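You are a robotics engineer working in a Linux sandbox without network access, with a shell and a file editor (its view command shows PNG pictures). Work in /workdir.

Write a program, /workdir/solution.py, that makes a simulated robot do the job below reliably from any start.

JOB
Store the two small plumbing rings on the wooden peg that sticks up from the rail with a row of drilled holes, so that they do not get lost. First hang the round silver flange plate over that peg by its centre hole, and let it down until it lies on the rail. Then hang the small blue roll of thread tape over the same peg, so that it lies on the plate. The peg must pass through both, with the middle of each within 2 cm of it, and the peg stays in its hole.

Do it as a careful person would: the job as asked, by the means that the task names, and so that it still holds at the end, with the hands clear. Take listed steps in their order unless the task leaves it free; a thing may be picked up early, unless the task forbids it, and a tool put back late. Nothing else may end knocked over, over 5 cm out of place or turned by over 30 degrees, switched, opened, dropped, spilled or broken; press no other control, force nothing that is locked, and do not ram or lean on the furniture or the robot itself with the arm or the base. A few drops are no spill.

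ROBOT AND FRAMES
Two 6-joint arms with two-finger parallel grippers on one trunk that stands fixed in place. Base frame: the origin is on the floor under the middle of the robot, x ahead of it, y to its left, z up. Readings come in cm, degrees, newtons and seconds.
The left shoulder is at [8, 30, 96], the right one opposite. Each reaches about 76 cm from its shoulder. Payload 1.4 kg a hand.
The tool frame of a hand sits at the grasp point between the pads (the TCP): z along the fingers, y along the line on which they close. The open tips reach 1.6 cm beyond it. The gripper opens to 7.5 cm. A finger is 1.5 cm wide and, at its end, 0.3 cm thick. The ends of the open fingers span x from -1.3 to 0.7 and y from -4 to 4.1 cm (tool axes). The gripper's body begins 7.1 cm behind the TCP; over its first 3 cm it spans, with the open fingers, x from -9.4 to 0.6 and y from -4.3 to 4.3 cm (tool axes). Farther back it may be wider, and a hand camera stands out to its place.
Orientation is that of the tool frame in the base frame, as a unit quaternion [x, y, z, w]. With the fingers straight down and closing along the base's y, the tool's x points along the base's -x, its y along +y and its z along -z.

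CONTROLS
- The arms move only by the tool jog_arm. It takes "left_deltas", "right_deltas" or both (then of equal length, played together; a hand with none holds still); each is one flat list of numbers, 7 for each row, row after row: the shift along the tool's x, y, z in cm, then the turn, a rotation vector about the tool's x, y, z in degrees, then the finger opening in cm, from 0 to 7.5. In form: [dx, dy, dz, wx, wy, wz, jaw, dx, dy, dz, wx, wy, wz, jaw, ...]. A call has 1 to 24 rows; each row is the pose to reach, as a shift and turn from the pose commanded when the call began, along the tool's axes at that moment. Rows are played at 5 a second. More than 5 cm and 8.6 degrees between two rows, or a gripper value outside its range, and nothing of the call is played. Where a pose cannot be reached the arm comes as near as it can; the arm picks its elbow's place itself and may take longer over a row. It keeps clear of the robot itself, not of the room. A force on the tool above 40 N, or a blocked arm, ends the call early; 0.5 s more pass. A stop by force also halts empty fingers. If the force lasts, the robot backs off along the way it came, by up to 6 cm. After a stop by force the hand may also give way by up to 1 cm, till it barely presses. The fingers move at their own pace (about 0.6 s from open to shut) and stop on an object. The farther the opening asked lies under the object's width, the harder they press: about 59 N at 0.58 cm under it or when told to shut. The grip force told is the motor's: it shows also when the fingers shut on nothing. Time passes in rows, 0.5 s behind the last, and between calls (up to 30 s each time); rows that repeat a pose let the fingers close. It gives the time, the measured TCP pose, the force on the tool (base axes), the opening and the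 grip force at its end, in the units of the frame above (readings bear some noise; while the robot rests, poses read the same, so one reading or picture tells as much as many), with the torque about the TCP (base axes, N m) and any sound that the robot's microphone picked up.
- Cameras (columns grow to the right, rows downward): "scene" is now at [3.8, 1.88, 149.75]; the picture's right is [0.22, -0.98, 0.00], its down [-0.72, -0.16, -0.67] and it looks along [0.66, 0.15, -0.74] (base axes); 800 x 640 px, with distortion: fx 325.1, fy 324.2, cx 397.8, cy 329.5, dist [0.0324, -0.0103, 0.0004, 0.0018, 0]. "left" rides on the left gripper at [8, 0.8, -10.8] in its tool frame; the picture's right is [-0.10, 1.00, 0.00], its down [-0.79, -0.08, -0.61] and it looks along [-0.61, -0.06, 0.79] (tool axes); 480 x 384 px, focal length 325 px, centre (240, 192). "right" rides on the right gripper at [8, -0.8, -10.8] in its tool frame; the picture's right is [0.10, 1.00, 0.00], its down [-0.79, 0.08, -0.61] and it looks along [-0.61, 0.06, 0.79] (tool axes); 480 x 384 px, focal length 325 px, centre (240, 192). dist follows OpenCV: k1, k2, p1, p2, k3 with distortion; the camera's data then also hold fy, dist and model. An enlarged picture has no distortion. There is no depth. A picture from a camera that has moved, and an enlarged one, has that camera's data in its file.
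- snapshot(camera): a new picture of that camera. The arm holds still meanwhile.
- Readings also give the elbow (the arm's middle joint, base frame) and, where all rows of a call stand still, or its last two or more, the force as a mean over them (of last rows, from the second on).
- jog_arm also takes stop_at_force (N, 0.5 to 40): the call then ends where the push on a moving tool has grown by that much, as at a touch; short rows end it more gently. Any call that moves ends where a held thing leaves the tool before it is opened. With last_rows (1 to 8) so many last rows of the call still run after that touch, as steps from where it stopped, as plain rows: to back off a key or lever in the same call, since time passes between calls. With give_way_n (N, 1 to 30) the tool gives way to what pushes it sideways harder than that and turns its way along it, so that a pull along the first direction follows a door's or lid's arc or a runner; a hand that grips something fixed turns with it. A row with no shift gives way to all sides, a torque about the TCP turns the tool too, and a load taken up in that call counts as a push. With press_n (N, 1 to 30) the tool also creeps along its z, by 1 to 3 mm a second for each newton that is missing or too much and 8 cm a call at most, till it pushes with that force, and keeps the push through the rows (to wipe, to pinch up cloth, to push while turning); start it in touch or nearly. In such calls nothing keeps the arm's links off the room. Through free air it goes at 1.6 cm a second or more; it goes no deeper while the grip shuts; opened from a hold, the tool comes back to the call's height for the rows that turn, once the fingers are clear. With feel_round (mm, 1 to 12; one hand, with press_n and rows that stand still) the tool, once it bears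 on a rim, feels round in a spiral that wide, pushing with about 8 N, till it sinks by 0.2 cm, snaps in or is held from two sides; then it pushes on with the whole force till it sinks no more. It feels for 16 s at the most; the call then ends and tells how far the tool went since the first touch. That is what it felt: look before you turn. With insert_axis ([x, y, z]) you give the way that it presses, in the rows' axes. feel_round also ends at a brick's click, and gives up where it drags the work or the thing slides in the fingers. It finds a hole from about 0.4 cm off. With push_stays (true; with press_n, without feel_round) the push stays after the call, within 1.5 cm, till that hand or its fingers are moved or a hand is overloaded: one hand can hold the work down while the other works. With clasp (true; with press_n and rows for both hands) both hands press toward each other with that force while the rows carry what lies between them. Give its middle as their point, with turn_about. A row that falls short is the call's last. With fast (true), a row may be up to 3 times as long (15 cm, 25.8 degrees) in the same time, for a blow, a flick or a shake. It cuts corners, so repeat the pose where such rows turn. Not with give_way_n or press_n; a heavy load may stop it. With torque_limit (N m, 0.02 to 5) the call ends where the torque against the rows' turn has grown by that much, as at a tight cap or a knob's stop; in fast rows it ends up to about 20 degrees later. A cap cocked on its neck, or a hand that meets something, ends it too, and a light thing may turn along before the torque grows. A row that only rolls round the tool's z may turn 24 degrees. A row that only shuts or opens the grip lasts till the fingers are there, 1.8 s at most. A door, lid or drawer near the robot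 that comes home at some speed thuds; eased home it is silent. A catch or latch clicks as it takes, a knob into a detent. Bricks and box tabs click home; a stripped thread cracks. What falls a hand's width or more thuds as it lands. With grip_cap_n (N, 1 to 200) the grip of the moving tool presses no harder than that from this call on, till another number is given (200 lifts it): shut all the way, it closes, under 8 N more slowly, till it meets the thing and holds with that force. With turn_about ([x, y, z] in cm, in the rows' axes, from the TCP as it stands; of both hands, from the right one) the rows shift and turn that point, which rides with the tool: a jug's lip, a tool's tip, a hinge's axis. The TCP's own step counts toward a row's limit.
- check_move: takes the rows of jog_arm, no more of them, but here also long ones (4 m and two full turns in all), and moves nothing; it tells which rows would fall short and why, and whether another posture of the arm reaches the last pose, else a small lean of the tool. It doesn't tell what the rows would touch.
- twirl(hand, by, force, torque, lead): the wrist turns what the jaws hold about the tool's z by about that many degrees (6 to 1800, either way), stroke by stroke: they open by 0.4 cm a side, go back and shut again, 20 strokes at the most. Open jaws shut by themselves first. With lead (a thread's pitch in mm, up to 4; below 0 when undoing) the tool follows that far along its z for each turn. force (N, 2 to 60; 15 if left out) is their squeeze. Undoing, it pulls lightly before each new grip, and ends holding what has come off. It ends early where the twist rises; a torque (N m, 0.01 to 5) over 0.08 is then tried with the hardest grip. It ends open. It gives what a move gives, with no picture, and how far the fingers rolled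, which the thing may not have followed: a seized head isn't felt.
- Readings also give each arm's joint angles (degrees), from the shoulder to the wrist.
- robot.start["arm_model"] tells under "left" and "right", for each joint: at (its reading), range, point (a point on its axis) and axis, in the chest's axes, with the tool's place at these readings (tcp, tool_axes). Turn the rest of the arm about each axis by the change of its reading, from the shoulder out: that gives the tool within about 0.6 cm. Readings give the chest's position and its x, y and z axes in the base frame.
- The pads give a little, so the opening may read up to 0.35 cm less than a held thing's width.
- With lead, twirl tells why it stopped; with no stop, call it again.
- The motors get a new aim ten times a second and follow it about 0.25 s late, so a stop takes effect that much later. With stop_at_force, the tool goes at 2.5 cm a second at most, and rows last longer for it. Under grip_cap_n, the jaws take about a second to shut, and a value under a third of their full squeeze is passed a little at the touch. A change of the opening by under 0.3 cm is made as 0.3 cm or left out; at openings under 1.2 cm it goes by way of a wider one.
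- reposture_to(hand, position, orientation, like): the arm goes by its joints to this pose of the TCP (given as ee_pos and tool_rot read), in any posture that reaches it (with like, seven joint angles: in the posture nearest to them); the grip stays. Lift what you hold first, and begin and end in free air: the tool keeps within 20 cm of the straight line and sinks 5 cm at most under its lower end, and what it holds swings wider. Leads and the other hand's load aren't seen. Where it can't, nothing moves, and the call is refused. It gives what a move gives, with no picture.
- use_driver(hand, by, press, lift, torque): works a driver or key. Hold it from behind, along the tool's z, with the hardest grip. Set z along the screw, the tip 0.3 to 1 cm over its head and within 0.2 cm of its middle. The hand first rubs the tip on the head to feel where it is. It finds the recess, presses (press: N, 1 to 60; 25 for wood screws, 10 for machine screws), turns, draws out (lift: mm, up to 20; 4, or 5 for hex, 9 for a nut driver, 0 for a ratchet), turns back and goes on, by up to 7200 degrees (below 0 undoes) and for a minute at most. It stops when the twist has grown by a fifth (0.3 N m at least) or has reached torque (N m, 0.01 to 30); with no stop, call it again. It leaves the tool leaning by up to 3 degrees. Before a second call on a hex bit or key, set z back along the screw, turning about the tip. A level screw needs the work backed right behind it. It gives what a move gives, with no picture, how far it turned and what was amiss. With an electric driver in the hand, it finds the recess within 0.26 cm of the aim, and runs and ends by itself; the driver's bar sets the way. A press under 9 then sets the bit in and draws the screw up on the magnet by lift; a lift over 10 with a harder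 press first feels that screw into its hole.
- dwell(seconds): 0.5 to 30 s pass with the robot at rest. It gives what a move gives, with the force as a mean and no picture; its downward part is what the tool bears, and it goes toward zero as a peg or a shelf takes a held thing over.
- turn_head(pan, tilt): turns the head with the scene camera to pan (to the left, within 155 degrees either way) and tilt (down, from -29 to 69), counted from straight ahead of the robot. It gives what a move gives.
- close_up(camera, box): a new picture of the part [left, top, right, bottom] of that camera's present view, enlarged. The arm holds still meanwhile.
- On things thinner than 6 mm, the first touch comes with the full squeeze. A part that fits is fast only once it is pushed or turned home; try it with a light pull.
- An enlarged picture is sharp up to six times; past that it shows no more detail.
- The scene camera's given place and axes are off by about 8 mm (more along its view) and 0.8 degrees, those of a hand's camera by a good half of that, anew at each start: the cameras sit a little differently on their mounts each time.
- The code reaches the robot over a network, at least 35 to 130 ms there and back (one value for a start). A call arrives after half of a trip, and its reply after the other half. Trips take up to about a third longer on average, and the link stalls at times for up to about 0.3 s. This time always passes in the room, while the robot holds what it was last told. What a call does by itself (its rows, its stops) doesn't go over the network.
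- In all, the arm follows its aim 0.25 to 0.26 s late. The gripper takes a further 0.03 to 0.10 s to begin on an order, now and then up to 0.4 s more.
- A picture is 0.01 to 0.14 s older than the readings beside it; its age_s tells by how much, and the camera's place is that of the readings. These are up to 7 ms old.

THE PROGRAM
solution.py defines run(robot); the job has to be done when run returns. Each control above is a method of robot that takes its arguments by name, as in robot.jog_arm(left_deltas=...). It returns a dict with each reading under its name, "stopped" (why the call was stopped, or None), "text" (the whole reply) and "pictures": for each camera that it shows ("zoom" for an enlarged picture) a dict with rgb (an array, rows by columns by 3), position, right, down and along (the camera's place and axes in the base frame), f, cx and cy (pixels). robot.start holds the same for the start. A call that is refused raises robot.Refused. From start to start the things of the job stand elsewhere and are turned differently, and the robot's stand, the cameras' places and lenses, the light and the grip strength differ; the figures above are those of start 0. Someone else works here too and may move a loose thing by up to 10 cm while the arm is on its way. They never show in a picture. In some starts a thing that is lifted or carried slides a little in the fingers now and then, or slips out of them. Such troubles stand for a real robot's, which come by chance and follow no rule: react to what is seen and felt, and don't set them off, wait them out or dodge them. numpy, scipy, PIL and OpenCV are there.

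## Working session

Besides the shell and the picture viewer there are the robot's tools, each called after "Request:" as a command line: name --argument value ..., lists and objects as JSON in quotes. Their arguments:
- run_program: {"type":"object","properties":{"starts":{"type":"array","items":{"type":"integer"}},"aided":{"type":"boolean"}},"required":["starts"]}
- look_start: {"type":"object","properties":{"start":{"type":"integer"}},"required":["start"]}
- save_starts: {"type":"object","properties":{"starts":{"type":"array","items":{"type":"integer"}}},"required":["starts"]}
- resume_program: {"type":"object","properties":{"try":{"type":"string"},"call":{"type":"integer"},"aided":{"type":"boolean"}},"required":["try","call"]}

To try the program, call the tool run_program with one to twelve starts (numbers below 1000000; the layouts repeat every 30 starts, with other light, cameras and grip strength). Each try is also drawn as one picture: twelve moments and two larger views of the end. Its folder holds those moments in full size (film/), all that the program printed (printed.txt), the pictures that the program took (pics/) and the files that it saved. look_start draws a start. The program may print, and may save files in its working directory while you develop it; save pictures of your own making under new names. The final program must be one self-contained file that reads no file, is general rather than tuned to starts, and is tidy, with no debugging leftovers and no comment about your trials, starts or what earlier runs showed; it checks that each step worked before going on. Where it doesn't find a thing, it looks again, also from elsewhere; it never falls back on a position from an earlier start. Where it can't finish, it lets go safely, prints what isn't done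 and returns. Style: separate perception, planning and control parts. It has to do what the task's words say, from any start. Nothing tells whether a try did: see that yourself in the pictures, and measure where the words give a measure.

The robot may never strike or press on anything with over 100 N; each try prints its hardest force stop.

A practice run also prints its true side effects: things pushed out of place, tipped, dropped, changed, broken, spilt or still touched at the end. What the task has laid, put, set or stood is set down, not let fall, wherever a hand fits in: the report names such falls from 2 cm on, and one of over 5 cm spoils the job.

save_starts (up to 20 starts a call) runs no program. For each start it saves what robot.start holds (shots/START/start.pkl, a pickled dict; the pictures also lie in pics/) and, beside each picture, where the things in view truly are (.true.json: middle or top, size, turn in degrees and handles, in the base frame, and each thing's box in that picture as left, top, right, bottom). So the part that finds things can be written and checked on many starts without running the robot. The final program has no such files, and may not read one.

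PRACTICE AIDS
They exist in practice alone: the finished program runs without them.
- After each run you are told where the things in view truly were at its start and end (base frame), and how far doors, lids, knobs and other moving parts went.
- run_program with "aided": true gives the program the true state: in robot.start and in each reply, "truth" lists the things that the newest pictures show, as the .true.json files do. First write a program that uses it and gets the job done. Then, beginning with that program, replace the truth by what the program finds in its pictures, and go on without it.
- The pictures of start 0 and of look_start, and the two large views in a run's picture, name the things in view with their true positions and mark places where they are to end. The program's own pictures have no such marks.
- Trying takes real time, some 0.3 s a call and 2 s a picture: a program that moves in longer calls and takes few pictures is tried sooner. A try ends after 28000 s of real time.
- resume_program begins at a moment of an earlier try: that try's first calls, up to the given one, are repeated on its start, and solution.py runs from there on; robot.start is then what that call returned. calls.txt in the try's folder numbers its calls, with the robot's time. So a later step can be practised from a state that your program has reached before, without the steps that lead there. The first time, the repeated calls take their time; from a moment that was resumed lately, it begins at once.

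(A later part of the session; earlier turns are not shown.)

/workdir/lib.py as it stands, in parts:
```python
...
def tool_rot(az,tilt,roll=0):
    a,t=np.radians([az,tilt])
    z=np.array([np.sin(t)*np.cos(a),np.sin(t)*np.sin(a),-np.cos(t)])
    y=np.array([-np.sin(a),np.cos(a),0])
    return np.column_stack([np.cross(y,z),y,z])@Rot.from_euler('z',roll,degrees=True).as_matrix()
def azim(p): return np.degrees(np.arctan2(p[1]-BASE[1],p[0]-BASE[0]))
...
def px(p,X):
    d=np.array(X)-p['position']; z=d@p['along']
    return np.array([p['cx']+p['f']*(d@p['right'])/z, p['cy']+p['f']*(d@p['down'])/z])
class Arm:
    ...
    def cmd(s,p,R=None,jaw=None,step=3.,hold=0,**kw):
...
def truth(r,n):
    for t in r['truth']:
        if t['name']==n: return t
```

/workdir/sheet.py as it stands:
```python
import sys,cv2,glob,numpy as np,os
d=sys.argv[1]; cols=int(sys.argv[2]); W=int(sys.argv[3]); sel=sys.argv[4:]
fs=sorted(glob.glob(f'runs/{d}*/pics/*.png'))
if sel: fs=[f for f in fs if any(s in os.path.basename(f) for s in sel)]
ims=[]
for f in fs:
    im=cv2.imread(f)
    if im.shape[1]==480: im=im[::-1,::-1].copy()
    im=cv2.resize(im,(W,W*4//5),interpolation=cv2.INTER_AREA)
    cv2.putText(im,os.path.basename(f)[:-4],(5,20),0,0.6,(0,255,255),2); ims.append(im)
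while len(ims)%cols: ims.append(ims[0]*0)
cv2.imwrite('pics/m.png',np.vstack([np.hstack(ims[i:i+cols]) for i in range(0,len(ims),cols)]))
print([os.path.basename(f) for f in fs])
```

View /workdir/pics/m.png

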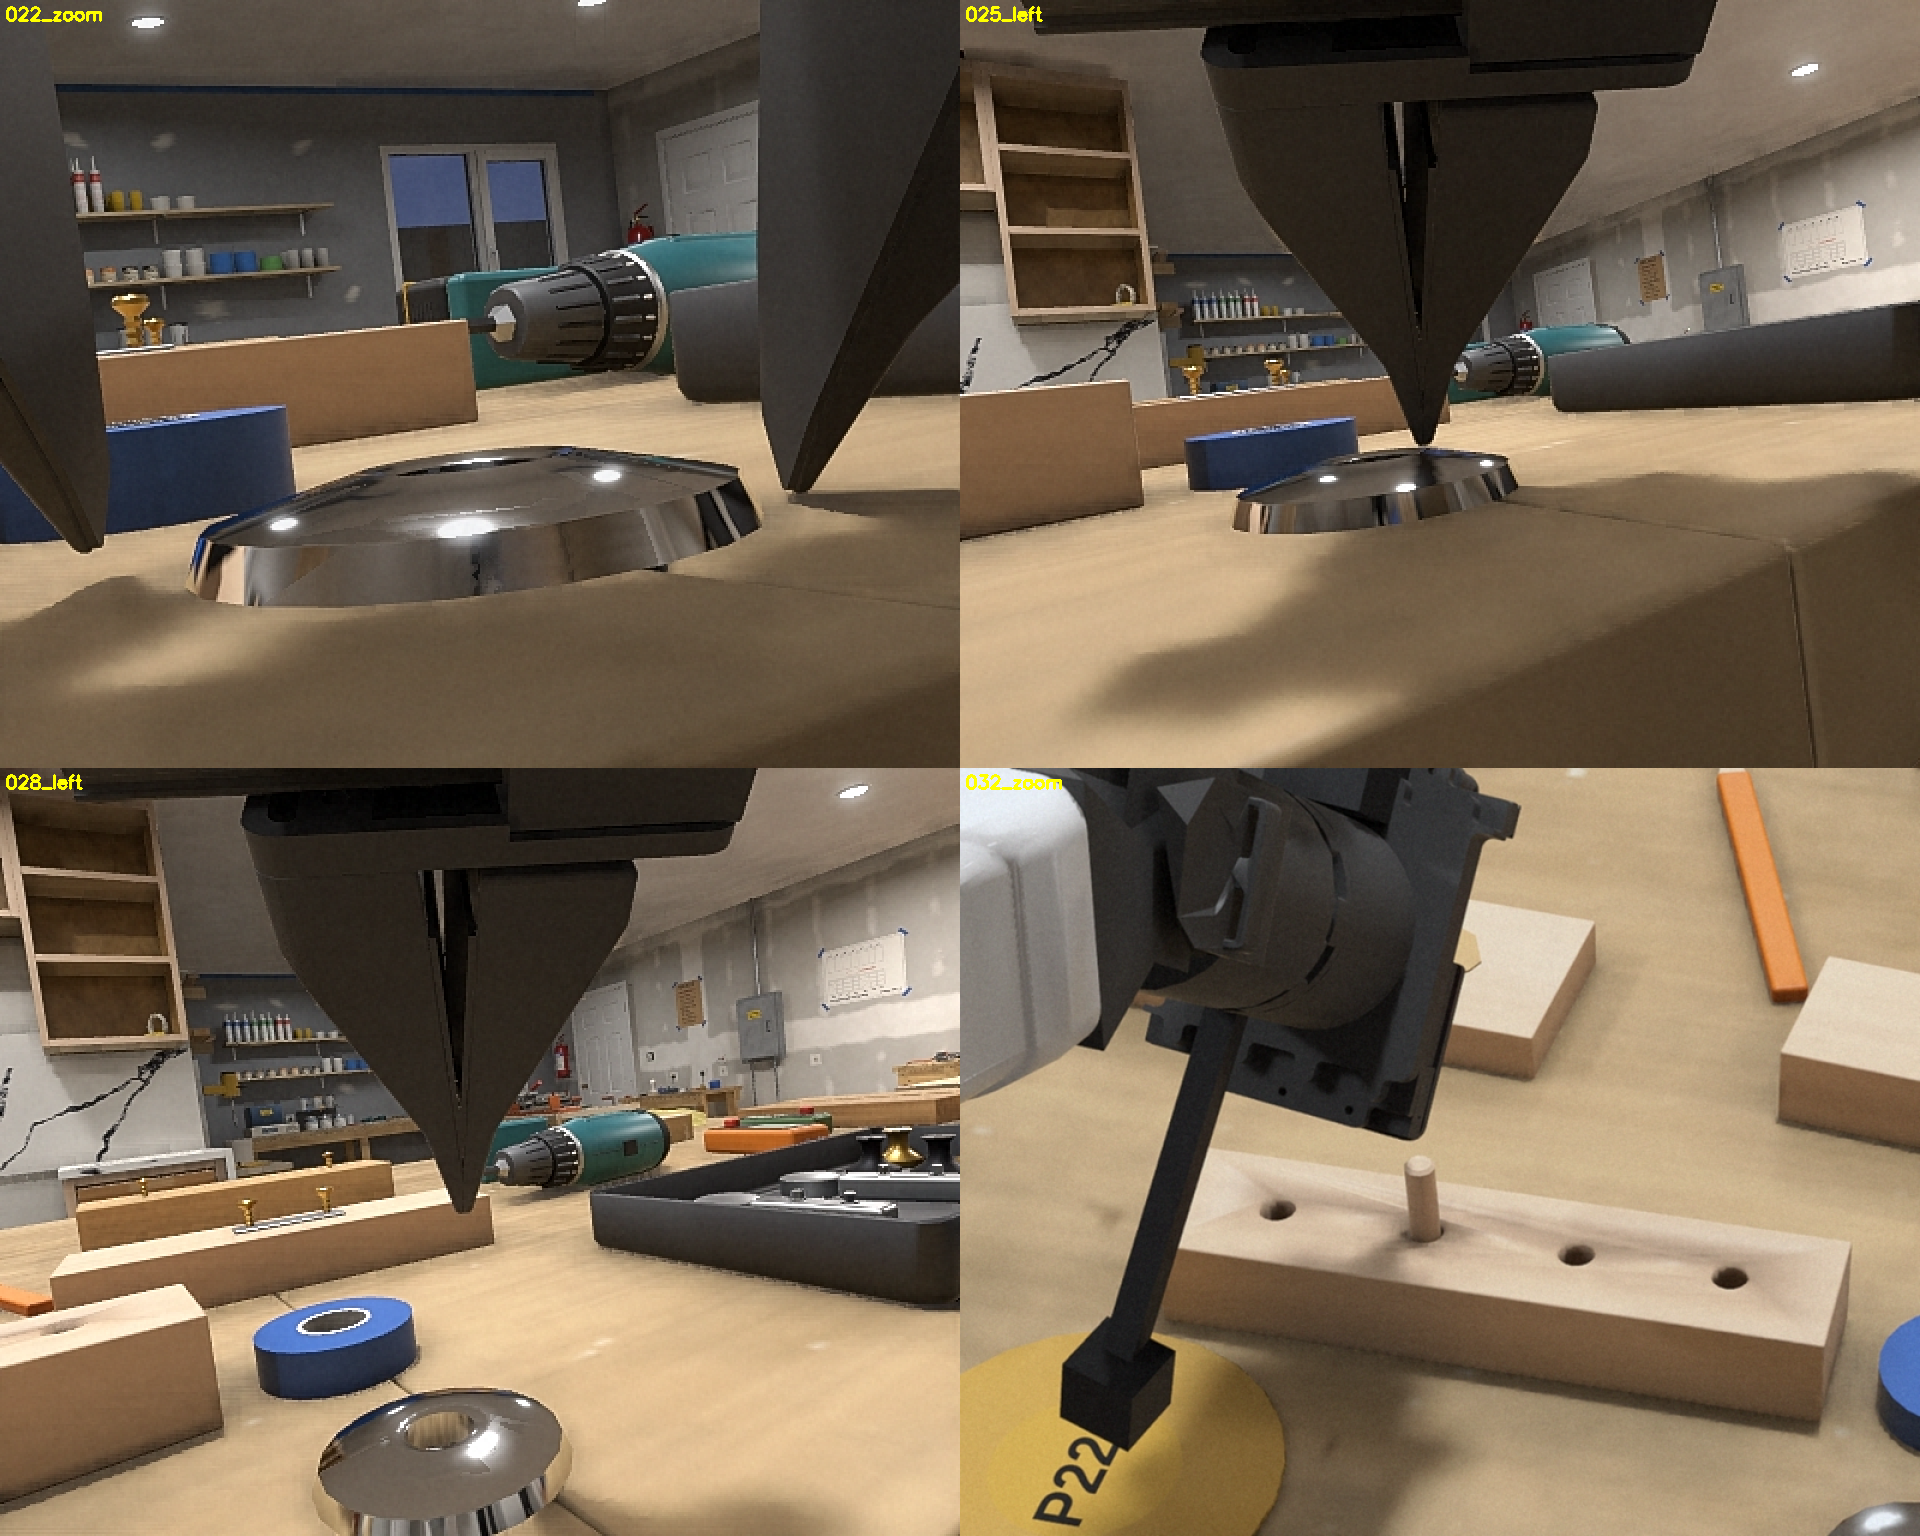

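```bash
cd /workdir; cat runs/004_start0/calls.txt | sed -n 18,26p; cat > solution.py <<'E'
import sys; sys.path.insert(0,'/workdir')
from lib import *
def run(robot):
    s=robot.start; A=Arm(robot)
    F=np.array([55,5,90.5])
    A.cp=np.array([54.32,5.35,90.74]); A.cR=tool_rot(azim(F),50)
    def z(): 
        r=robot.close_up(camera='left',box=[120,80,360,272]); print(truth(r,'pipe flange'))
    for k in range(4):
        A.cmd(A.cp+[0,0,-0.5]); 
    z()
    A.cmd(A.cp,jaw=6.8,hold=1);z()
    A.cmd(A.cp,jaw=6.3,hold=1);z()
    A.cmd(A.cp,jaw=5.9,hold=1);z()
    A.cmd(A.cp,jaw=5.0,hold=1);z()
    A.cmd(A.cp+[0,0,5],step=1); z()
    A.cmd(A.cp+[0,0,4],step=1); z()
    robot.dwell(seconds=10); z()
E
```

```text
18 13.6 s jog_arm
19 13.7 s snapshot
20 13.8 s close_up
21 14.0 s close_up
22 15.8 s jog_arm
23 15.9 s snapshot
24 16.0 s close_up
25 17.2 s jog_arm
26 17.3 s snapshot
```

Request:
resume_program --try "004_start0" --call 22 --aided true

```text
start 0: the program ran to its end; ended at 39 s after 19 calls; force stops 0; side effects: none; picture: runs/005_start0/film.png
truly, at the start (base frame, cm): pipe flange middle [55.0, 5.0, 90.5], turned 0.0 degrees; fitter's bench top top [93.0, 5.0, 90.0], turned 90.0 degrees; thread tape middle [64.5, 5.8, 90.7], turned -92.0 degrees; sanding disc middle [55.5, 32.0, 90.1], turned 0.0 degrees; cabinet knob middle [57.3, -32.0, 91.7], turned 65.0 degrees; shelf pin middle [55.0, -20.0, 90.8], turned 178.0 degrees; hardware tray middle [61.0, -25.0, 91.5], turned 90.0 degrees; cabinet knob middle [61.8, -32.4, 91.7], turned 93.0 degrees; cup hinge middle [62.4, -25.4, 91.1], turned -171.0 degrees; wood glue bottle middle [58.0, 47.0, 98.4], turned 60.0 degrees; shelf pin middle [59.3, -12.4, 90.8], turned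 -163.0 degrees; cabinet knob middle [65.8, -32.3, 91.7], turned 95.0 degrees; joining peg middle [65.0, 23.5, 93.7], turned 0.0 degrees; cup hinge middle [62.5, -17.3, 91.1], turned -177.0 degrees; dowelled rail middle [65.0, 21.0, 91.7], turned 90.0 degrees; shelf pin middle [63.3, -12.5, 90.8], turned -171.0 degrees
truly, at the end (base frame, cm): pipe flange middle [56.5, 7.5, 90.5], turned -3.0 degrees; fitter's bench top top [93.0, 5.0, 90.0], turned 90.0 degrees; thread tape middle [64.5, 5.8, 90.7], turned -92.0 degrees; cabinet knob middle [57.3, -32.0, 91.7], turned 65.0 degrees; shelf pin middle [55.0, -20.0, 90.8], turned 178.0 degrees; shelf pin middle [59.3, -12.4, 90.8], turned -163.0 degrees; shelf pin middle [63.3, -12.5, 90.8], turned -171.0 degrees; hardware tray middle [61.0, -25.0, 91.5], turned 90.0 degrees; cabinet knob middle [61.8, -32.4, 91.7], turned 93.0 degrees; shelf pin middle [66.7, -12.4, 90.8], turned -165.0 degrees; cup hinge middle [62.4, -25.4, 91.1], turned -171.0 degrees; cup hinge middle [62.5, -17.3, 91.1], turned -177.0 degrees; hinge stile screw middle [79.2, 5.1, 94.5], slid to 0.0 (shut 0.0, open 1.4); hinge stile middle [79.0, 3.0, 91.6], turned 84.0 degrees; cabinet knob middle [65.8, -32.3, 91.7], turned 95.0 degrees; sanding disc middle [55.5, 32.0, 90.1], turned 0.0 degrees
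truly, parts that move: hinge stile screw slides from 0 (shut) to 14 (open) mm: 0 at the start, 0 to 0 on the way, 0 at the end
, -0.09] jaw 7.49 0.1 q [27.0, 29.5, 0.0, 95.4, 2.1, 89.7, 0.0] 
t 18.7 cmd [54.32  5.35 89.24] err [ 0.78 -0.37  2.67] rot [ 0.5 -3.3 -0.1] F [1.7, -0.5, 7.7] T [-0.08, 0.23, -0.13] jaw 7.46 0.2 q [26.8, 29.5, 0.0, 95.6, 1.7, 89.4, 0.0] 
t 19.5 cmd [54.32  5.35 88.74] err [ 0.78 -0.42  3.13] rot [ 0.7 -3.6 -0.1] F [0.4, 0.4, 9.5] T [-0.11, 0.32, -0.18] jaw 7.46 0.0 q [26.8, 29.4, 0.0, 96.0, 1.0, 89.1, 0.0] 
{'name': 'pipe flange', 'centre': [57.4, 7.8, 90.5], 'size': [6.2, 6.2, 0.9], 'yaw': -1.0, 'tilt': 0, 'foot_top_z': [90.0, 90.9]}
t 20.9 cmd [54.32  5.35 88.74] err [ 0.74 -0.54  3.11] rot [ 0.8 -3.7 -0.3] F [-2.0, 0.8, 7.1] T [-0.04, 0.23, -0.14] jaw 6.76 0.1 q [26.9, 29.4, 0.0, 96.2, 0.6, 89.0, 0.2] 
{'name': 'pipe flange', 'centre': [57.4, 7.8, 90.5], 'size': [6.2, 6.2, 0.9], 'yaw': -1.0, 'tilt': 0, 'foot_top_z': [90.0, 90.9]}
t 22.2 cmd [54.32  5.35 88.74] err [ 0.7  -0.64  3.09] rot [ 1.1 -3.8 -0.3] F [-2.9, 2.6, 6.4] T [-0.11, 0.2, -0.16] jaw 6.27 0.1 q [26.9, 29.5, 0.0, 96.2, 0.6, 88.9, 0.2] 
{'name': 'pipe flange', 'centre': [57.4, 7.7, 90.5], 'size': [6.2, 6.2, 0.9], 'yaw': -1.0, 'tilt': 0, 'foot_top_z': [90.0, 90.9]}
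t 23.3 cmd [54.32  5.35 88.74] err [ 0.73 -0.65  3.08] rot [ 1.1 -3.8 -0.3] F [-4.5, 3.0, 7.3] T [-0.04, 0.2, -0.13] jaw 5.85 0.0 q [26.9, 29.5, 0.0, 96.2, 0.4, 88.8, 0.2] 
{'name': 'pipe flange', 'centre': [57.4, 7.5, 90.5], 'size': [6.2, 6.2, 0.9], 'yaw': -2.0, 'tilt': 0, 'foot_top_z': [90.0, 90.9]}
t 24.6 cmd [54.32  5.35 88.74] err [ 0.85 -0.69  3.09] rot [ 0.9 -4.2 -0.3] F [-3.1, 3.1, 6.5] T [-0.06, 0.2, -0.13] jaw 4.97 0.0 q [26.9, 29.6, 0.0, 96.4, -0.2, 89.0, 0.2] 
{'name': 'pipe flange', 'centre': [57.3, 7.1, 90.5], 'size': [6.2, 6.2, 0.9], 'yaw': -2.0, 'tilt': 0, 'foot_top_z': [90.0, 90.9]}
t 26.3 cmd [54.32  5.35 93.74] err [-0.25  0.05 -1.19] rot [ 0.3  1.2 -0.2] F [-0.7, 0.8, -3.6] T [-0.08, -0.06, -0.04] jaw 4.97 0.0 q [26.9, 28.7, 0.0, 92.2, 10.1, 89.5, 0.1] 
{'name': 'pipe flange', 'centre': [56.5, 7.5, 90.5], 'size': [6.2, 6.2, 0.9], 'yaw': -3.0, 'tilt': 0, 'foot_top_z': [90.0, 90.9]}
t 27.8 cmd [54.32  5.35 97.74] err [-0.22  0.07 -1.15] rot [ 0.4  1.1 -0.1] F [0.2, -0.2, -1.5] T [-0.05, -0.04, -0.01] jaw 4.97 0.0 q [26.9, 26.7, 0.0, 86.0, 18.3, 89.6, 0.1] 
{'name': 'pipe flange', 'centre': [56.5, 7.5, 90.5], 'size': [6.2, 6.2, 0.9], 'yaw': -3.0, 'tilt': 0, 'foot_top_z': [90.0, 90.9]}
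{'name': 'pipe flange', 'centre': [56.5, 7.5, 90.5], 'size': [6.2, 6.2, 0.9], 'yaw': -3.0, 'tilt': 0, 'foot_top_z': [90.0, 90.9]}
```

Request:
resume_program --try "004_start0" --call 21 --aided true

```text
start 0: the program ran to its end; ended at 36 s after 19 calls; force stops 0; side effects: none; picture: runs/006_start0/film.png
truly, at the start (base frame, cm): pipe flange middle [55.0, 5.0, 90.5], turned 0.0 degrees; fitter's bench top top [93.0, 5.0, 90.0], turned 90.0 degrees; thread tape middle [64.5, 5.8, 90.7], turned -92.0 degrees; sanding disc middle [55.5, 32.0, 90.1], turned 0.0 degrees; cabinet knob middle [57.3, -32.0, 91.7], turned 65.0 degrees; shelf pin middle [55.0, -20.0, 90.8], turned 178.0 degrees; hardware tray middle [61.0, -25.0, 91.5], turned 90.0 degrees; cabinet knob middle [61.8, -32.4, 91.7], turned 93.0 degrees; cup hinge middle [62.4, -25.4, 91.1], turned -171.0 degrees; wood glue bottle middle [58.0, 47.0, 98.4], turned 60.0 degrees; shelf pin middle [59.3, -12.4, 90.8], turned -163.0 degrees; cabinet knob middle [65.8, -32.3, 91.7], turned 95.0 degrees; joining peg middle [65.0, 23.5, 93.7], turned 0.0 degrees; cup hinge middle [62.5, -17.3, 91.1], turned -177.0 degrees; dowelled rail middle [65.0, 21.0, 91.7], turned 90.0 degrees; shelf pin middle [63.3, -12.5, 90.8], turned -171.0 degrees
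truly, at the end (base frame, cm): pipe flange middle [53.6, 6.1, 90.5], turned -1.0 degrees; fitter's bench top top [93.0, 5.0, 90.0], turned 90.0 degrees; thread tape middle [64.5, 5.8, 90.7], turned -92.0 degrees; cabinet knob middle [57.3, -32.0, 91.7], turned 65.0 degrees; shelf pin middle [55.0, -20.0, 90.8], turned 178.0 degrees; shelf pin middle [59.3, -12.4, 90.8], turned -163.0 degrees; shelf pin middle [63.3, -12.5, 90.8], turned -171.0 degrees; hardware tray middle [61.0, -25.0, 91.5], turned 90.0 degrees; cabinet knob middle [61.8, -32.4, 91.7], turned 93.0 degrees; shelf pin middle [66.7, -12.4, 90.8], turned -165.0 degrees; cup hinge middle [62.4, -25.4, 91.1], turned -171.0 degrees; cup hinge middle [62.5, -17.3, 91.1], turned -177.0 degrees; hinge stile screw middle [78.8, 0.9, 94.5], slid to 0.0 (shut 0.0, open 1.4); hinge stile middle [79.0, 3.0, 91.6], turned 84.0 degrees; cabinet knob middle [65.8, -32.3, 91.7], turned 95.0 degrees; sanding disc middle [55.5, 32.0, 90.1], turned 0.0 degrees
truly, parts that move: hinge stile screw slides from 0 (shut) to 14 (open) mm: 0 at the start, 0 to 0 on the way, 0 at the end
25, -0.18] jaw 7.49 0.0 q [26.8, 29.0, 0.0, 95.5, 3.5, 89.2, 0.2] 
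t 16.4 cmd [54.32  5.35 89.24] err [ 0.36 -0.25  2.64] rot [ 0.7 -2.6 -0.4] F [-0.7, 1.3, 8.2] T [-0.19, 0.31, -0.25] jaw 7.49 0.0 q [26.8, 28.9, 0.0, 96.1, 2.4, 89.2, 0.2] 
t 17.2 cmd [54.32  5.35 88.74] err [ 0.46 -0.3   3.11] rot [ 0.8 -3.  -0.4] F [-3.2, 2.7, 8.2] T [-0.12, 0.27, -0.17] jaw 7.49 0.1 q [26.8, 29.0, 0.0, 96.3, 1.7, 89.0, 0.3] 
{'name': 'pipe flange', 'centre': [55.0, 5.0, 90.5], 'size': [6.2, 6.2, 0.9], 'yaw': 0.0, 'tilt': 0, 'foot_top_z': [90.0, 90.9]}
t 18.5 cmd [54.32  5.35 88.74] err [ 0.4  -0.48  3.08] rot [ 1.2 -3.  -0.4] F [-5.3, 3.2, 7.7] T [-0.1, 0.21, -0.21] jaw 6.79 0.0 q [26.8, 29.1, 0.0, 96.3, 1.6, 88.7, 0.4] 
{'name': 'pipe flange', 'centre': [55.0, 5.0, 90.5], 'size': [6.2, 6.2, 0.9], 'yaw': 0.0, 'tilt': 0, 'foot_top_z': [90.0, 90.9]}
t 19.9 cmd [54.32  5.35 88.74] err [ 0.45 -0.54  3.08] rot [ 1.2 -3.2 -0.3] F [-4.8, 2.8, 7.7] T [-0.13, 0.23, -0.15] jaw 6.29 0.2 q [26.9, 29.1, 0.0, 96.4, 1.3, 88.8, 0.3] 
{'name': 'pipe flange', 'centre': [55.0, 5.0, 90.5], 'size': [6.2, 6.2, 0.9], 'yaw': 0.0, 'tilt': 0, 'foot_top_z': [90.0, 90.9]}
t 21.0 cmd [54.32  5.35 88.74] err [ 0.56 -0.59  3.07] rot [ 1.4 -3.7 -0.3] F [-5.1, 3.8, 6.5] T [-0.15, 0.17, -0.12] jaw 5.88 0.0 q [26.9, 29.2, 0.0, 96.5, 0.7, 88.6, 0.3] 
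{'name': 'pipe flange', 'centre': [55.0, 5.0, 90.5], 'size': [6.2, 6.2, 0.9], 'yaw': 0.0, 'tilt': 0, 'foot_top_z': [90.0, 90.9]}
t 22.3 cmd [54.32  5.35 88.74] err [ 1.12 -0.86  3.28] rot [ 1.3 -5.2 -0.2] F [-1.4, 0.5, 4.7] T [-0.01, 0.06, 0.0] jaw 4.99 0.4 q [26.9, 29.7, 0.0, 96.6, -1.5, 88.7, 0.2] 
{'name': 'pipe flange', 'centre': [54.8, 5.2, 90.5], 'size': [6.2, 6.2, 0.9], 'yaw': -2.0, 'tilt': 0, 'foot_top_z': [90.0, 90.9]}
t 24.0 cmd [54.32  5.35 93.74] err [-0.24  0.05 -1.03] rot [ 0.4  1.1 -0.1] F [3.2, -2.3, -2.2] T [-0.07, -0.08, -0.03] jaw 4.99 0.1 q [27.0, 28.6, 0.0, 92.2, 10.3, 89.5, 0.0] 
{'name': 'pipe flange', 'centre': [53.6, 6.1, 90.5], 'size': [6.2, 6.2, 0.9], 'yaw': -1.0, 'tilt': 0, 'foot_top_z': [90.0, 90.9]}
t 25.5 cmd [54.32  5.35 97.74] err [-0.15  0.08 -1.04] rot [ 0.3  0.9 -0.1] F [-0.1, -0.2, -2.7] T [-0.05, -0.05, -0.04] jaw 4.99 0.1 q [26.9, 26.7, 0.0, 85.8, 18.4, 89.5, 0.0] 
{'name': 'pipe flange', 'centre': [53.6, 6.1, 90.5], 'size': [6.2, 6.2, 0.9], 'yaw': -1.0, 'tilt': 0, 'foot_top_z': [90.0, 90.9]}
{'name': 'pipe flange', 'centre': [53.6, 6.1, 90.5], 'size': [6.2, 6.2, 0.9], 'yaw': -1.0, 'tilt': 0, 'foot_top_z': [90.0, 90.9]}
```

```bash
cd /workdir; cat runs/006*/printed.txt; python3 sheet.py 006 3 640 zoom
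```

```text
t 14.8 cmd [54.32  5.35 90.24] err [ 0.23 -0.18  1.7 ] rot [ 0.4 -1.6 -0.4] F [0.4, 2.1, 8.3] T [-0.15, 0.32, -0.19] jaw 7.49 0.1 q [26.9, 29.0, 0.0, 95.1, 4.3, 89.5, 0.3] 
t 15.6 cmd [54.32  5.35 89.74] err [ 0.3  -0.2   2.17] rot [ 0.5 -2.  -0.4] F [-1.3, 1.9, 6.6] T [-0.14, 0.25, -0.18] jaw 7.49 0.0 q [26.8, 29.0, 0.0, 95.5, 3.5, 89.2, 0.2] 
t 16.4 cmd [54.32  5.35 89.24] err [ 0.36 -0.25  2.64] rot [ 0.7 -2.6 -0.4] F [-0.7, 1.3, 8.2] T [-0.19, 0.31, -0.25] jaw 7.49 0.0 q [26.8, 28.9, 0.0, 96.1, 2.4, 89.2, 0.2] 
t 17.2 cmd [54.32  5.35 88.74] err [ 0.46 -0.3   3.11] rot [ 0.8 -3.  -0.4] F [-3.2, 2.7, 8.2] T [-0.12, 0.27, -0.17] jaw 7.49 0.1 q [26.8, 29.0, 0.0, 96.3, 1.7, 89.0, 0.3] 
{'name': 'pipe flange', 'centre': [55.0, 5.0, 90.5], 'size': [6.2, 6.2, 0.9], 'yaw': 0.0, 'tilt': 0, 'foot_top_z': [90.0, 90.9]}
t 18.5 cmd [54.32  5.35 88.74] err [ 0.4  -0.48  3.08] rot [ 1.2 -3.  -0.4] F [-5.3, 3.2, 7.7] T [-0.1, 0.21, -0.21] jaw 6.79 0.0 q [26.8, 29.1, 0.0, 96.3, 1.6, 88.7, 0.4] 
{'name': 'pipe flange', 'centre': [55.0, 5.0, 90.5], 'size': [6.2, 6.2, 0.9], 'yaw': 0.0, 'tilt': 0, 'foot_top_z': [90.0, 90.9]}
t 19.9 cmd [54.32  5.35 88.74] err [ 0.45 -0.54  3.08] rot [ 1.2 -3.2 -0.3] F [-4.8, 2.8, 7.7] T [-0.13, 0.23, -0.15] jaw 6.29 0.2 q [26.9, 29.1, 0.0, 96.4, 1.3, 88.8, 0.3] 
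{'name': 'pipe flange', 'centre': [55.0, 5.0, 90.5], 'size': [6.2, 6.2, 0.9], 'yaw': 0.0, 'tilt': 0, 'foot_top_z': [90.0, 90.9]}
t 21.0 cmd [54.32  5.35 88.74] err [ 0.56 -0.59  3.07] rot [ 1.4 -3.7 -0.3] F [-5.1, 3.8, 6.5] T [-0.15, 0.17, -0.12] jaw 5.88 0.0 q [26.9, 29.2, 0.0, 96.5, 0.7, 88.6, 0.3] 
{'name': 'pipe flange', 'centre': [55.0, 5.0, 90.5], 'size': [6.2, 6.2, 0.9], 'yaw': 0.0, 'tilt': 0, 'foot_top_z': [90.0, 90.9]}
t 22.3 cmd [54.32  5.35 88.74] err [ 1.12 -0.86  3.28] rot [ 1.3 -5.2 -0.2] F [-1.4, 0.5, 4.7] T [-0.01, 0.06, 0.0] jaw 4.99 0.4 q [26.9, 29.7, 0.0, 96.6, -1.5, 88.7, 0.2] 
{'name': 'pipe flange', 'centre': [54.8, 5.2, 90.5], 'size': [6.2, 6.2, 0.9], 'yaw': -2.0, 'tilt': 0, 'foot_top_z': [90.0, 90.9]}
t 24.0 cmd [54.32  5.35 93.74] err [-0.24  0.05 -1.03] rot [ 0.4  1.1 -0.1] F [3.2, -2.3, -2.2] T [-0.07, -0.08, -0.03] jaw 4.99 0.1 q [27.0, 28.6, 0.0, 92.2, 10.3, 89.5, 0.0] 
{'name': 'pipe flange', 'centre': [53.6, 6.1, 90.5], 'size': [6.2, 6.2, 0.9], 'yaw': -1.0, 'tilt': 0, 'foot_top_z': [90.0, 90.9]}
t 25.5 cmd [54.32  5.35 97.74] err [-0.15  0.08 -1.04] rot [ 0.3  0.9 -0.1] F [-0.1, -0.2, -2.7] T [-0.05, -0.05, -0.04] jaw 4.99 0.1 q [26.9, 26.7, 0.0, 85.8, 18.4, 89.5, 0.0] 
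{'name': 'pipe flange', 'centre': [53.6, 6.1, 90.5], 'size': [6.2, 6.2, 0.9], 'yaw': -1.0, 'tilt': 0, 'foot_top_z': [90.0, 90.9]}
{'name': 'pipe flange', 'centre': [53.6, 6.1, 90.5], 'size': [6.2, 6.2, 0.9], 'yaw': -1.0, 'tilt': 0, 'foot_top_z': [90.0, 90.9]}
['024_zoom.png', '030_zoom.png', '032_zoom.png', '034_zoom.png', '036_zoom.png', '039_zoom.png', '041_zoom.png', '043_zoom.png', '046_zoom.png']
```

View /workdir/pics/m.png

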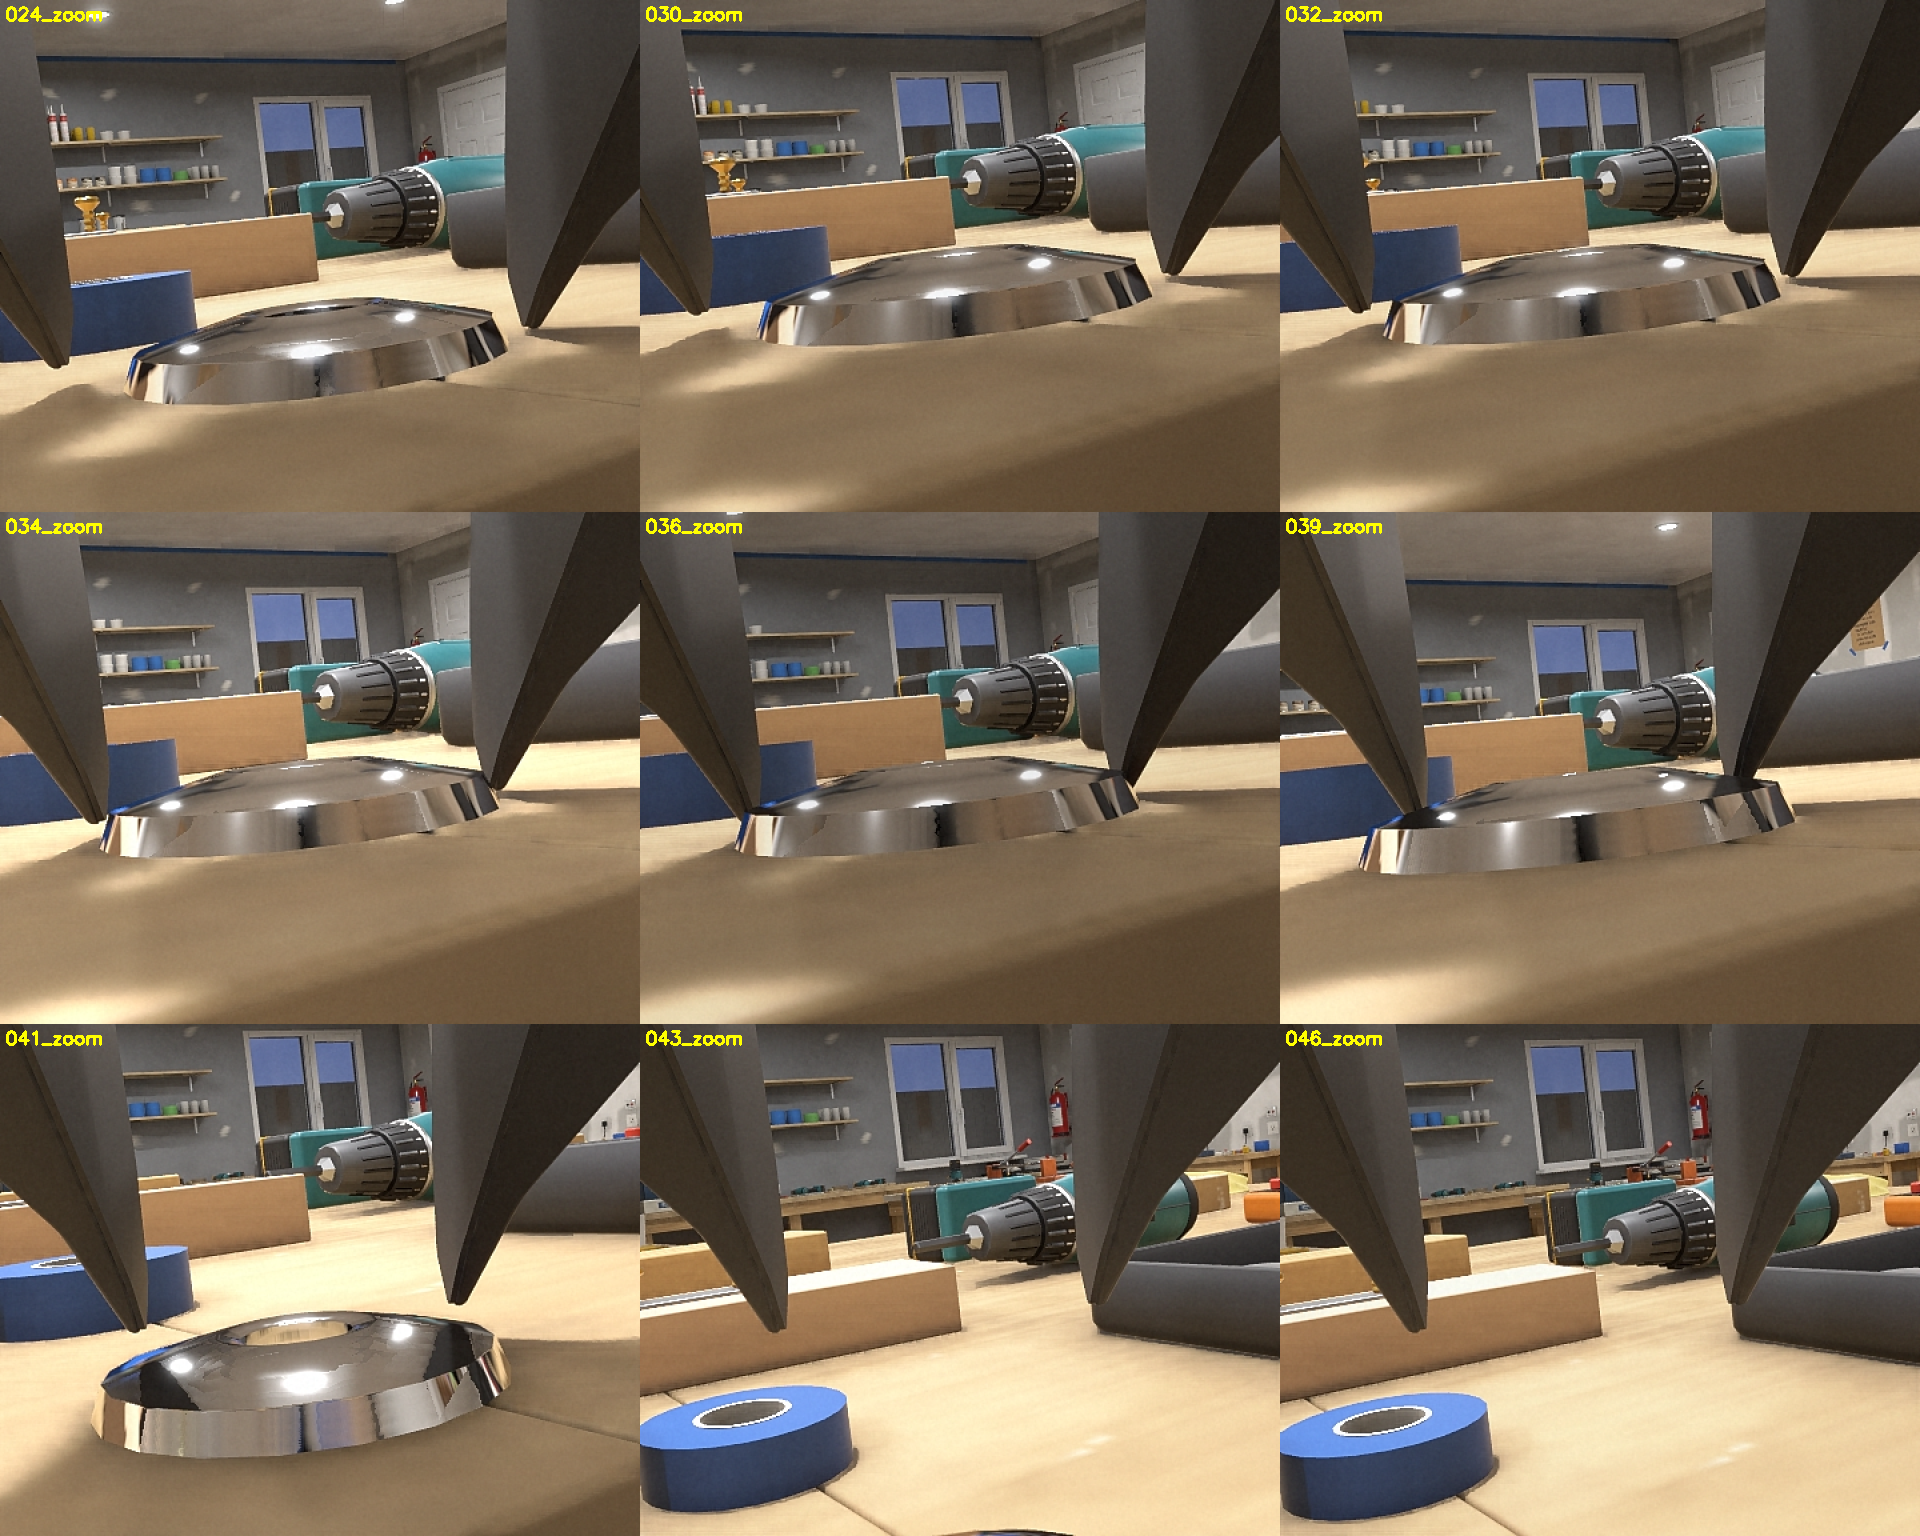

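```bash
cd /workdir; cat >> lib.py <<'E'
def zoom_at(robot,cam,pic,X,w):
    u,v=px(pic,X); H,W=pic['rgb'].shape[:2]
    u=np.clip(u,w,W-w); v=np.clip(v,.8*w,H-.8*w)
    return robot.close_up(camera=cam,box=[float(u-w),float(v-w*.8),float(u+w),float(v+w*.8)])
E
cat > solution.py <<'E'
import sys; sys.path.insert(0,'/workdir')
from lib import *
def run(robot):
    s=robot.start; A=Arm(robot); B=Arm(robot,'right')
    F=np.array(truth(s,'pipe flange')['centre'])
    B.cmd(B.p+[0,0,10],jaw=0)
    B.cmd([44,-12,102],tool_rot(45,50))
    B.cmd([51,-6,94.5])
    pr=robot.snapshot(camera='right')['pictures']['right']
    A.cmd(A.p+[0,0,10])
    R=tool_rot(azim(F),45)
    rad=np.array([np.cos(np.radians(azim(F))),np.sin(np.radians(azim(F))),0])
    A.cmd(F-8*rad+[0,0,12],R)
    def z():
        r=robot.close_up(camera='left',box=[120,80,360,272]); print(truth(r,'pipe flange'))
        zoom_at(robot,'right',pr,F+[0,0,1],60)
    R=tool_rot(azim(F),45,-1.5)
    A.cmd(F-1.9*rad+[0,0,3],R); z()
    A.cmd(F-1.9*rad+[0,0,1],R)
    for k in range(3):
        A.cmd(A.cp+[0,0,-0.5])
    z()
E
```

```text
(no output)
```

Request:
run_program --starts '[0]' --aided true

```text
start 0: the program ran to its end; ended at 15 s after 15 calls; force stops 0; side effects: none; picture: runs/007_start0/film.png
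truly, at the start (base frame, cm): pipe flange middle [55.0, 5.0, 90.5], turned 0.0 degrees; fitter's bench top top [93.0, 5.0, 90.0], turned 90.0 degrees; thread tape middle [64.5, 5.8, 90.7], turned -92.0 degrees; sanding disc middle [55.5, 32.0, 90.1], turned 0.0 degrees; cabinet knob middle [57.3, -32.0, 91.7], turned 65.0 degrees; shelf pin middle [55.0, -20.0, 90.8], turned 178.0 degrees; hardware tray middle [61.0, -25.0, 91.5], turned 90.0 degrees; cabinet knob middle [61.8, -32.4, 91.7], turned 93.0 degrees; cup hinge middle [62.4, -25.4, 91.1], turned -171.0 degrees; wood glue bottle middle [58.0, 47.0, 98.4], turned 60.0 degrees; shelf pin middle [59.3, -12.4, 90.8], turned -163.0 degrees; cabinet knob middle [65.8, -32.3, 91.7], turned 95.0 degrees; joining peg middle [65.0, 23.5, 93.7], turned 0.0 degrees; cup hinge middle [62.5, -17.3, 91.1], turned -177.0 degrees; dowelled rail middle [65.0, 21.0, 91.7], turned 90.0 degrees; shelf pin middle [63.3, -12.5, 90.8], turned -171.0 degrees
truly, at the end (base frame, cm): pipe flange middle [55.0, 5.0, 90.5], turned 0.0 degrees; fitter's bench top top [93.0, 5.0, 90.0], turned 90.0 degrees; thread tape middle [64.5, 5.8, 90.7], turned -92.0 degrees; shelf pin middle [63.3, -12.5, 90.8], turned -171.0 degrees; cup hinge middle [62.5, -17.3, 91.1], turned -177.0 degrees; dowelled rail middle [65.0, 21.0, 91.7], turned 90.0 degrees; hardware tray middle [61.0, -25.0, 91.5], turned 90.0 degrees; joining peg middle [65.0, 23.5, 93.7], turned 0.0 degrees; hinge stile middle [79.0, 3.0, 91.6], turned 84.0 degrees; sanding disc middle [55.5, 32.0, 90.1], turned 0.0 degrees; hinge stile screw middle [79.2, 5.1, 94.5], slid to 0.0 (shut 0.0, open 1.4); hinge stile screw middle [78.8, 0.9, 94.5], slid to 0.0 (shut 0.0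, open 1.4); cabinet knob middle [66.2, -36.8, 91.7], turned 110.0 degrees; drill chuck middle [85.9, -17.9, 93.0], turned to 0.0 degrees (shut 0.0, open 360.0); carpenter pencil middle [92.0, 18.0, 90.4], turned 20.0 degrees; filled rail middle [82.0, 35.0, 90.9], turned 86.0 degrees
truly, parts that move: hinge stile screw slides from 0 (shut) to 14 (open) mm: 0 at the start, 0 to 0 on the way, 0 at the end; drill chuck turns from 0 (shut) to 360 (open) degrees: 0 at the start, 0 to 0 on the way, 0 at the end
t 1.4 cmd [ 39.95 -29.93  98.52] err [-0.13 -0.15 -0.57] rot [0.  0.3 0.1] F [-5.3, 0.0, -3.4] T [-0.04, -0.09, 0.03] jaw 0.0 44.2 q [-0.3, 24.6, 0.0, 74.6, 80.6, 89.5, -0.3] 
t 4.2 cmd [ 44. -12. 102.] err [ 0.09 -0.31 -0.21] rot [0.3 0.6 0.8] F [7.2, 2.8, 3.2] T [-0.06, 0.05, -0.11] jaw 0.0 43.8 q [19.2, 1.0, 0.0, 105.9, 26.7, 71.1, -16.7] 
t 5.6 cmd [51.  -6.  94.5] err [-0.52 -0.33  0.06] rot [-0.3  0.1  0. ] F [-5.8, -2.4, -0.4] T [-0.03, 0.0, 0.06] jaw 0.0 43.3 q [23.8, 20.8, 0.0, 99.3, 12.1, 73.6, -14.0] 
t 7.2 cmd [39.71 30.14 98.52] err [ 0.07  0.07 -0.5 ] rot [ 0.   0.6 -0.1] F [-4.0, -0.3, -3.6] T [-0.04, -0.01, 0.02] jaw 7.49 0.1 q [-0.1, 25.2, 0.0, 73.8, 81.5, 90.4, -0.3] 
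t 9.6 cmd [ 47.87   8.64 102.5 ] err [ 0.24  0.07 -0.32] rot [ 0.2  0.4 -0.3] F [1.7, -0.4, 0.3] T [-0.02, 0.12, -0.08] jaw 7.49 0.0 q [26.6, 13.7, 0.0, 88.3, 33.5, 89.5, 0.1] 
t 11.0 cmd [53.31  5.86 93.5 ] err [-0.49  0.39  0.01] rot [0.2 0.6 0.2] F [-6.6, 3.3, -1.7] T [0.02, 0.08, -0.01] jaw 7.49 0.1 q [26.7, 27.7, 0.0, 89.0, 18.9, 89.6, 1.0] 
{'name': 'pipe flange', 'centre': [55.0, 5.0, 90.5], 'size': [6.2, 6.2, 0.9], 'yaw': 0.0, 'tilt': 0, 'foot_top_z': [90.0, 90.9]}
t 12.0 cmd [53.31  5.86 91.5 ] err [0.07 0.07 0.89] rot [ 0.1 -0.8  0.3] F [0.8, -1.3, 3.0] T [0.06, 0.07, -0.02] jaw 7.49 0.1 q [26.7, 28.7, 0.0, 90.8, 14.7, 89.6, 1.0] 
t 12.8 cmd [53.31  5.86 91.  ] err [0.09 0.02 0.99] rot [ 0.1 -0.8  0.3] F [0.3, 1.0, 3.6] T [-0.12, 0.09, -0.15] jaw 7.49 0.1 q [26.8, 29.1, 0.0, 91.1, 14.0, 89.6, 1.0] 
t 13.6 cmd [53.31  5.86 90.5 ] err [0.09 0.01 1.45] rot [ 0.1 -0.8  0.3] F [1.2, 1.6, 7.1] T [-0.11, 0.19, -0.2] jaw 7.49 0.1 q [26.8, 29.1, 0.0, 91.2, 13.8, 89.6, 1.0] 
t 14.4 cmd [53.31  5.86 90.  ] err [0.13 0.01 1.93] rot [ 0.3 -1.   0.2] F [0.0, 1.2, 7.8] T [-0.16, 0.15, -0.22] jaw 7.49 0.2 q [26.7, 29.1, 0.0, 91.3, 13.6, 89.5, 1.0] 
{'name': 'pipe flange', 'centre': [55.0, 5.0, 90.5], 'size': [6.2, 6.2, 0.9], 'yaw': 0.0, 'tilt': 0, 'foot_top_z': [90.0, 90.9]}
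```

```bash
cd /workdir; cat runs/007*/printed.txt; cat runs/007*/calls.txt | tail -3; python3 sheet.py 007 2 800 zoom 004_right
```

```text
t 1.4 cmd [ 39.95 -29.93  98.52] err [-0.13 -0.15 -0.57] rot [0.  0.3 0.1] F [-5.3, 0.0, -3.4] T [-0.04, -0.09, 0.03] jaw 0.0 44.2 q [-0.3, 24.6, 0.0, 74.6, 80.6, 89.5, -0.3] 
t 4.2 cmd [ 44. -12. 102.] err [ 0.09 -0.31 -0.21] rot [0.3 0.6 0.8] F [7.2, 2.8, 3.2] T [-0.06, 0.05, -0.11] jaw 0.0 43.8 q [19.2, 1.0, 0.0, 105.9, 26.7, 71.1, -16.7] 
t 5.6 cmd [51.  -6.  94.5] err [-0.52 -0.33  0.06] rot [-0.3  0.1  0. ] F [-5.8, -2.4, -0.4] T [-0.03, 0.0, 0.06] jaw 0.0 43.3 q [23.8, 20.8, 0.0, 99.3, 12.1, 73.6, -14.0] 
t 7.2 cmd [39.71 30.14 98.52] err [ 0.07  0.07 -0.5 ] rot [ 0.   0.6 -0.1] F [-4.0, -0.3, -3.6] T [-0.04, -0.01, 0.02] jaw 7.49 0.1 q [-0.1, 25.2, 0.0, 73.8, 81.5, 90.4, -0.3] 
t 9.6 cmd [ 47.87   8.64 102.5 ] err [ 0.24  0.07 -0.32] rot [ 0.2  0.4 -0.3] F [1.7, -0.4, 0.3] T [-0.02, 0.12, -0.08] jaw 7.49 0.0 q [26.6, 13.7, 0.0, 88.3, 33.5, 89.5, 0.1] 
t 11.0 cmd [53.31  5.86 93.5 ] err [-0.49  0.39  0.01] rot [0.2 0.6 0.2] F [-6.6, 3.3, -1.7] T [0.02, 0.08, -0.01] jaw 7.49 0.1 q [26.7, 27.7, 0.0, 89.0, 18.9, 89.6, 1.0] 
{'name': 'pipe flange', 'centre': [55.0, 5.0, 90.5], 'size': [6.2, 6.2, 0.9], 'yaw': 0.0, 'tilt': 0, 'foot_top_z': [90.0, 90.9]}
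t 12.0 cmd [53.31  5.86 91.5 ] err [0.07 0.07 0.89] rot [ 0.1 -0.8  0.3] F [0.8, -1.3, 3.0] T [0.06, 0.07, -0.02] jaw 7.49 0.1 q [26.7, 28.7, 0.0, 90.8, 14.7, 89.6, 1.0] 
t 12.8 cmd [53.31  5.86 91.  ] err [0.09 0.02 0.99] rot [ 0.1 -0.8  0.3] F [0.3, 1.0, 3.6] T [-0.12, 0.09, -0.15] jaw 7.49 0.1 q [26.8, 29.1, 0.0, 91.1, 14.0, 89.6, 1.0] 
t 13.6 cmd [53.31  5.86 90.5 ] err [0.09 0.01 1.45] rot [ 0.1 -0.8  0.3] F [1.2, 1.6, 7.1] T [-0.11, 0.19, -0.2] jaw 7.49 0.1 q [26.8, 29.1, 0.0, 91.2, 13.8, 89.6, 1.0] 
t 14.4 cmd [53.31  5.86 90.  ] err [0.13 0.01 1.93] rot [ 0.3 -1.   0.2] F [0.0, 1.2, 7.8] T [-0.16, 0.15, -0.22] jaw 7.49 0.2 q [26.7, 29.1, 0.0, 91.3, 13.6, 89.5, 1.0] 
{'name': 'pipe flange', 'centre': [55.0, 5.0, 90.5], 'size': [6.2, 6.2, 0.9], 'yaw': 0.0, 'tilt': 0, 'foot_top_z': [90.0, 90.9]}
13 14.4 s jog_arm
14 14.5 s close_up
15 14.6 s close_up
['010_zoom.png', '011_zoom.png', '016_zoom.png', '017_zoom.png']
```

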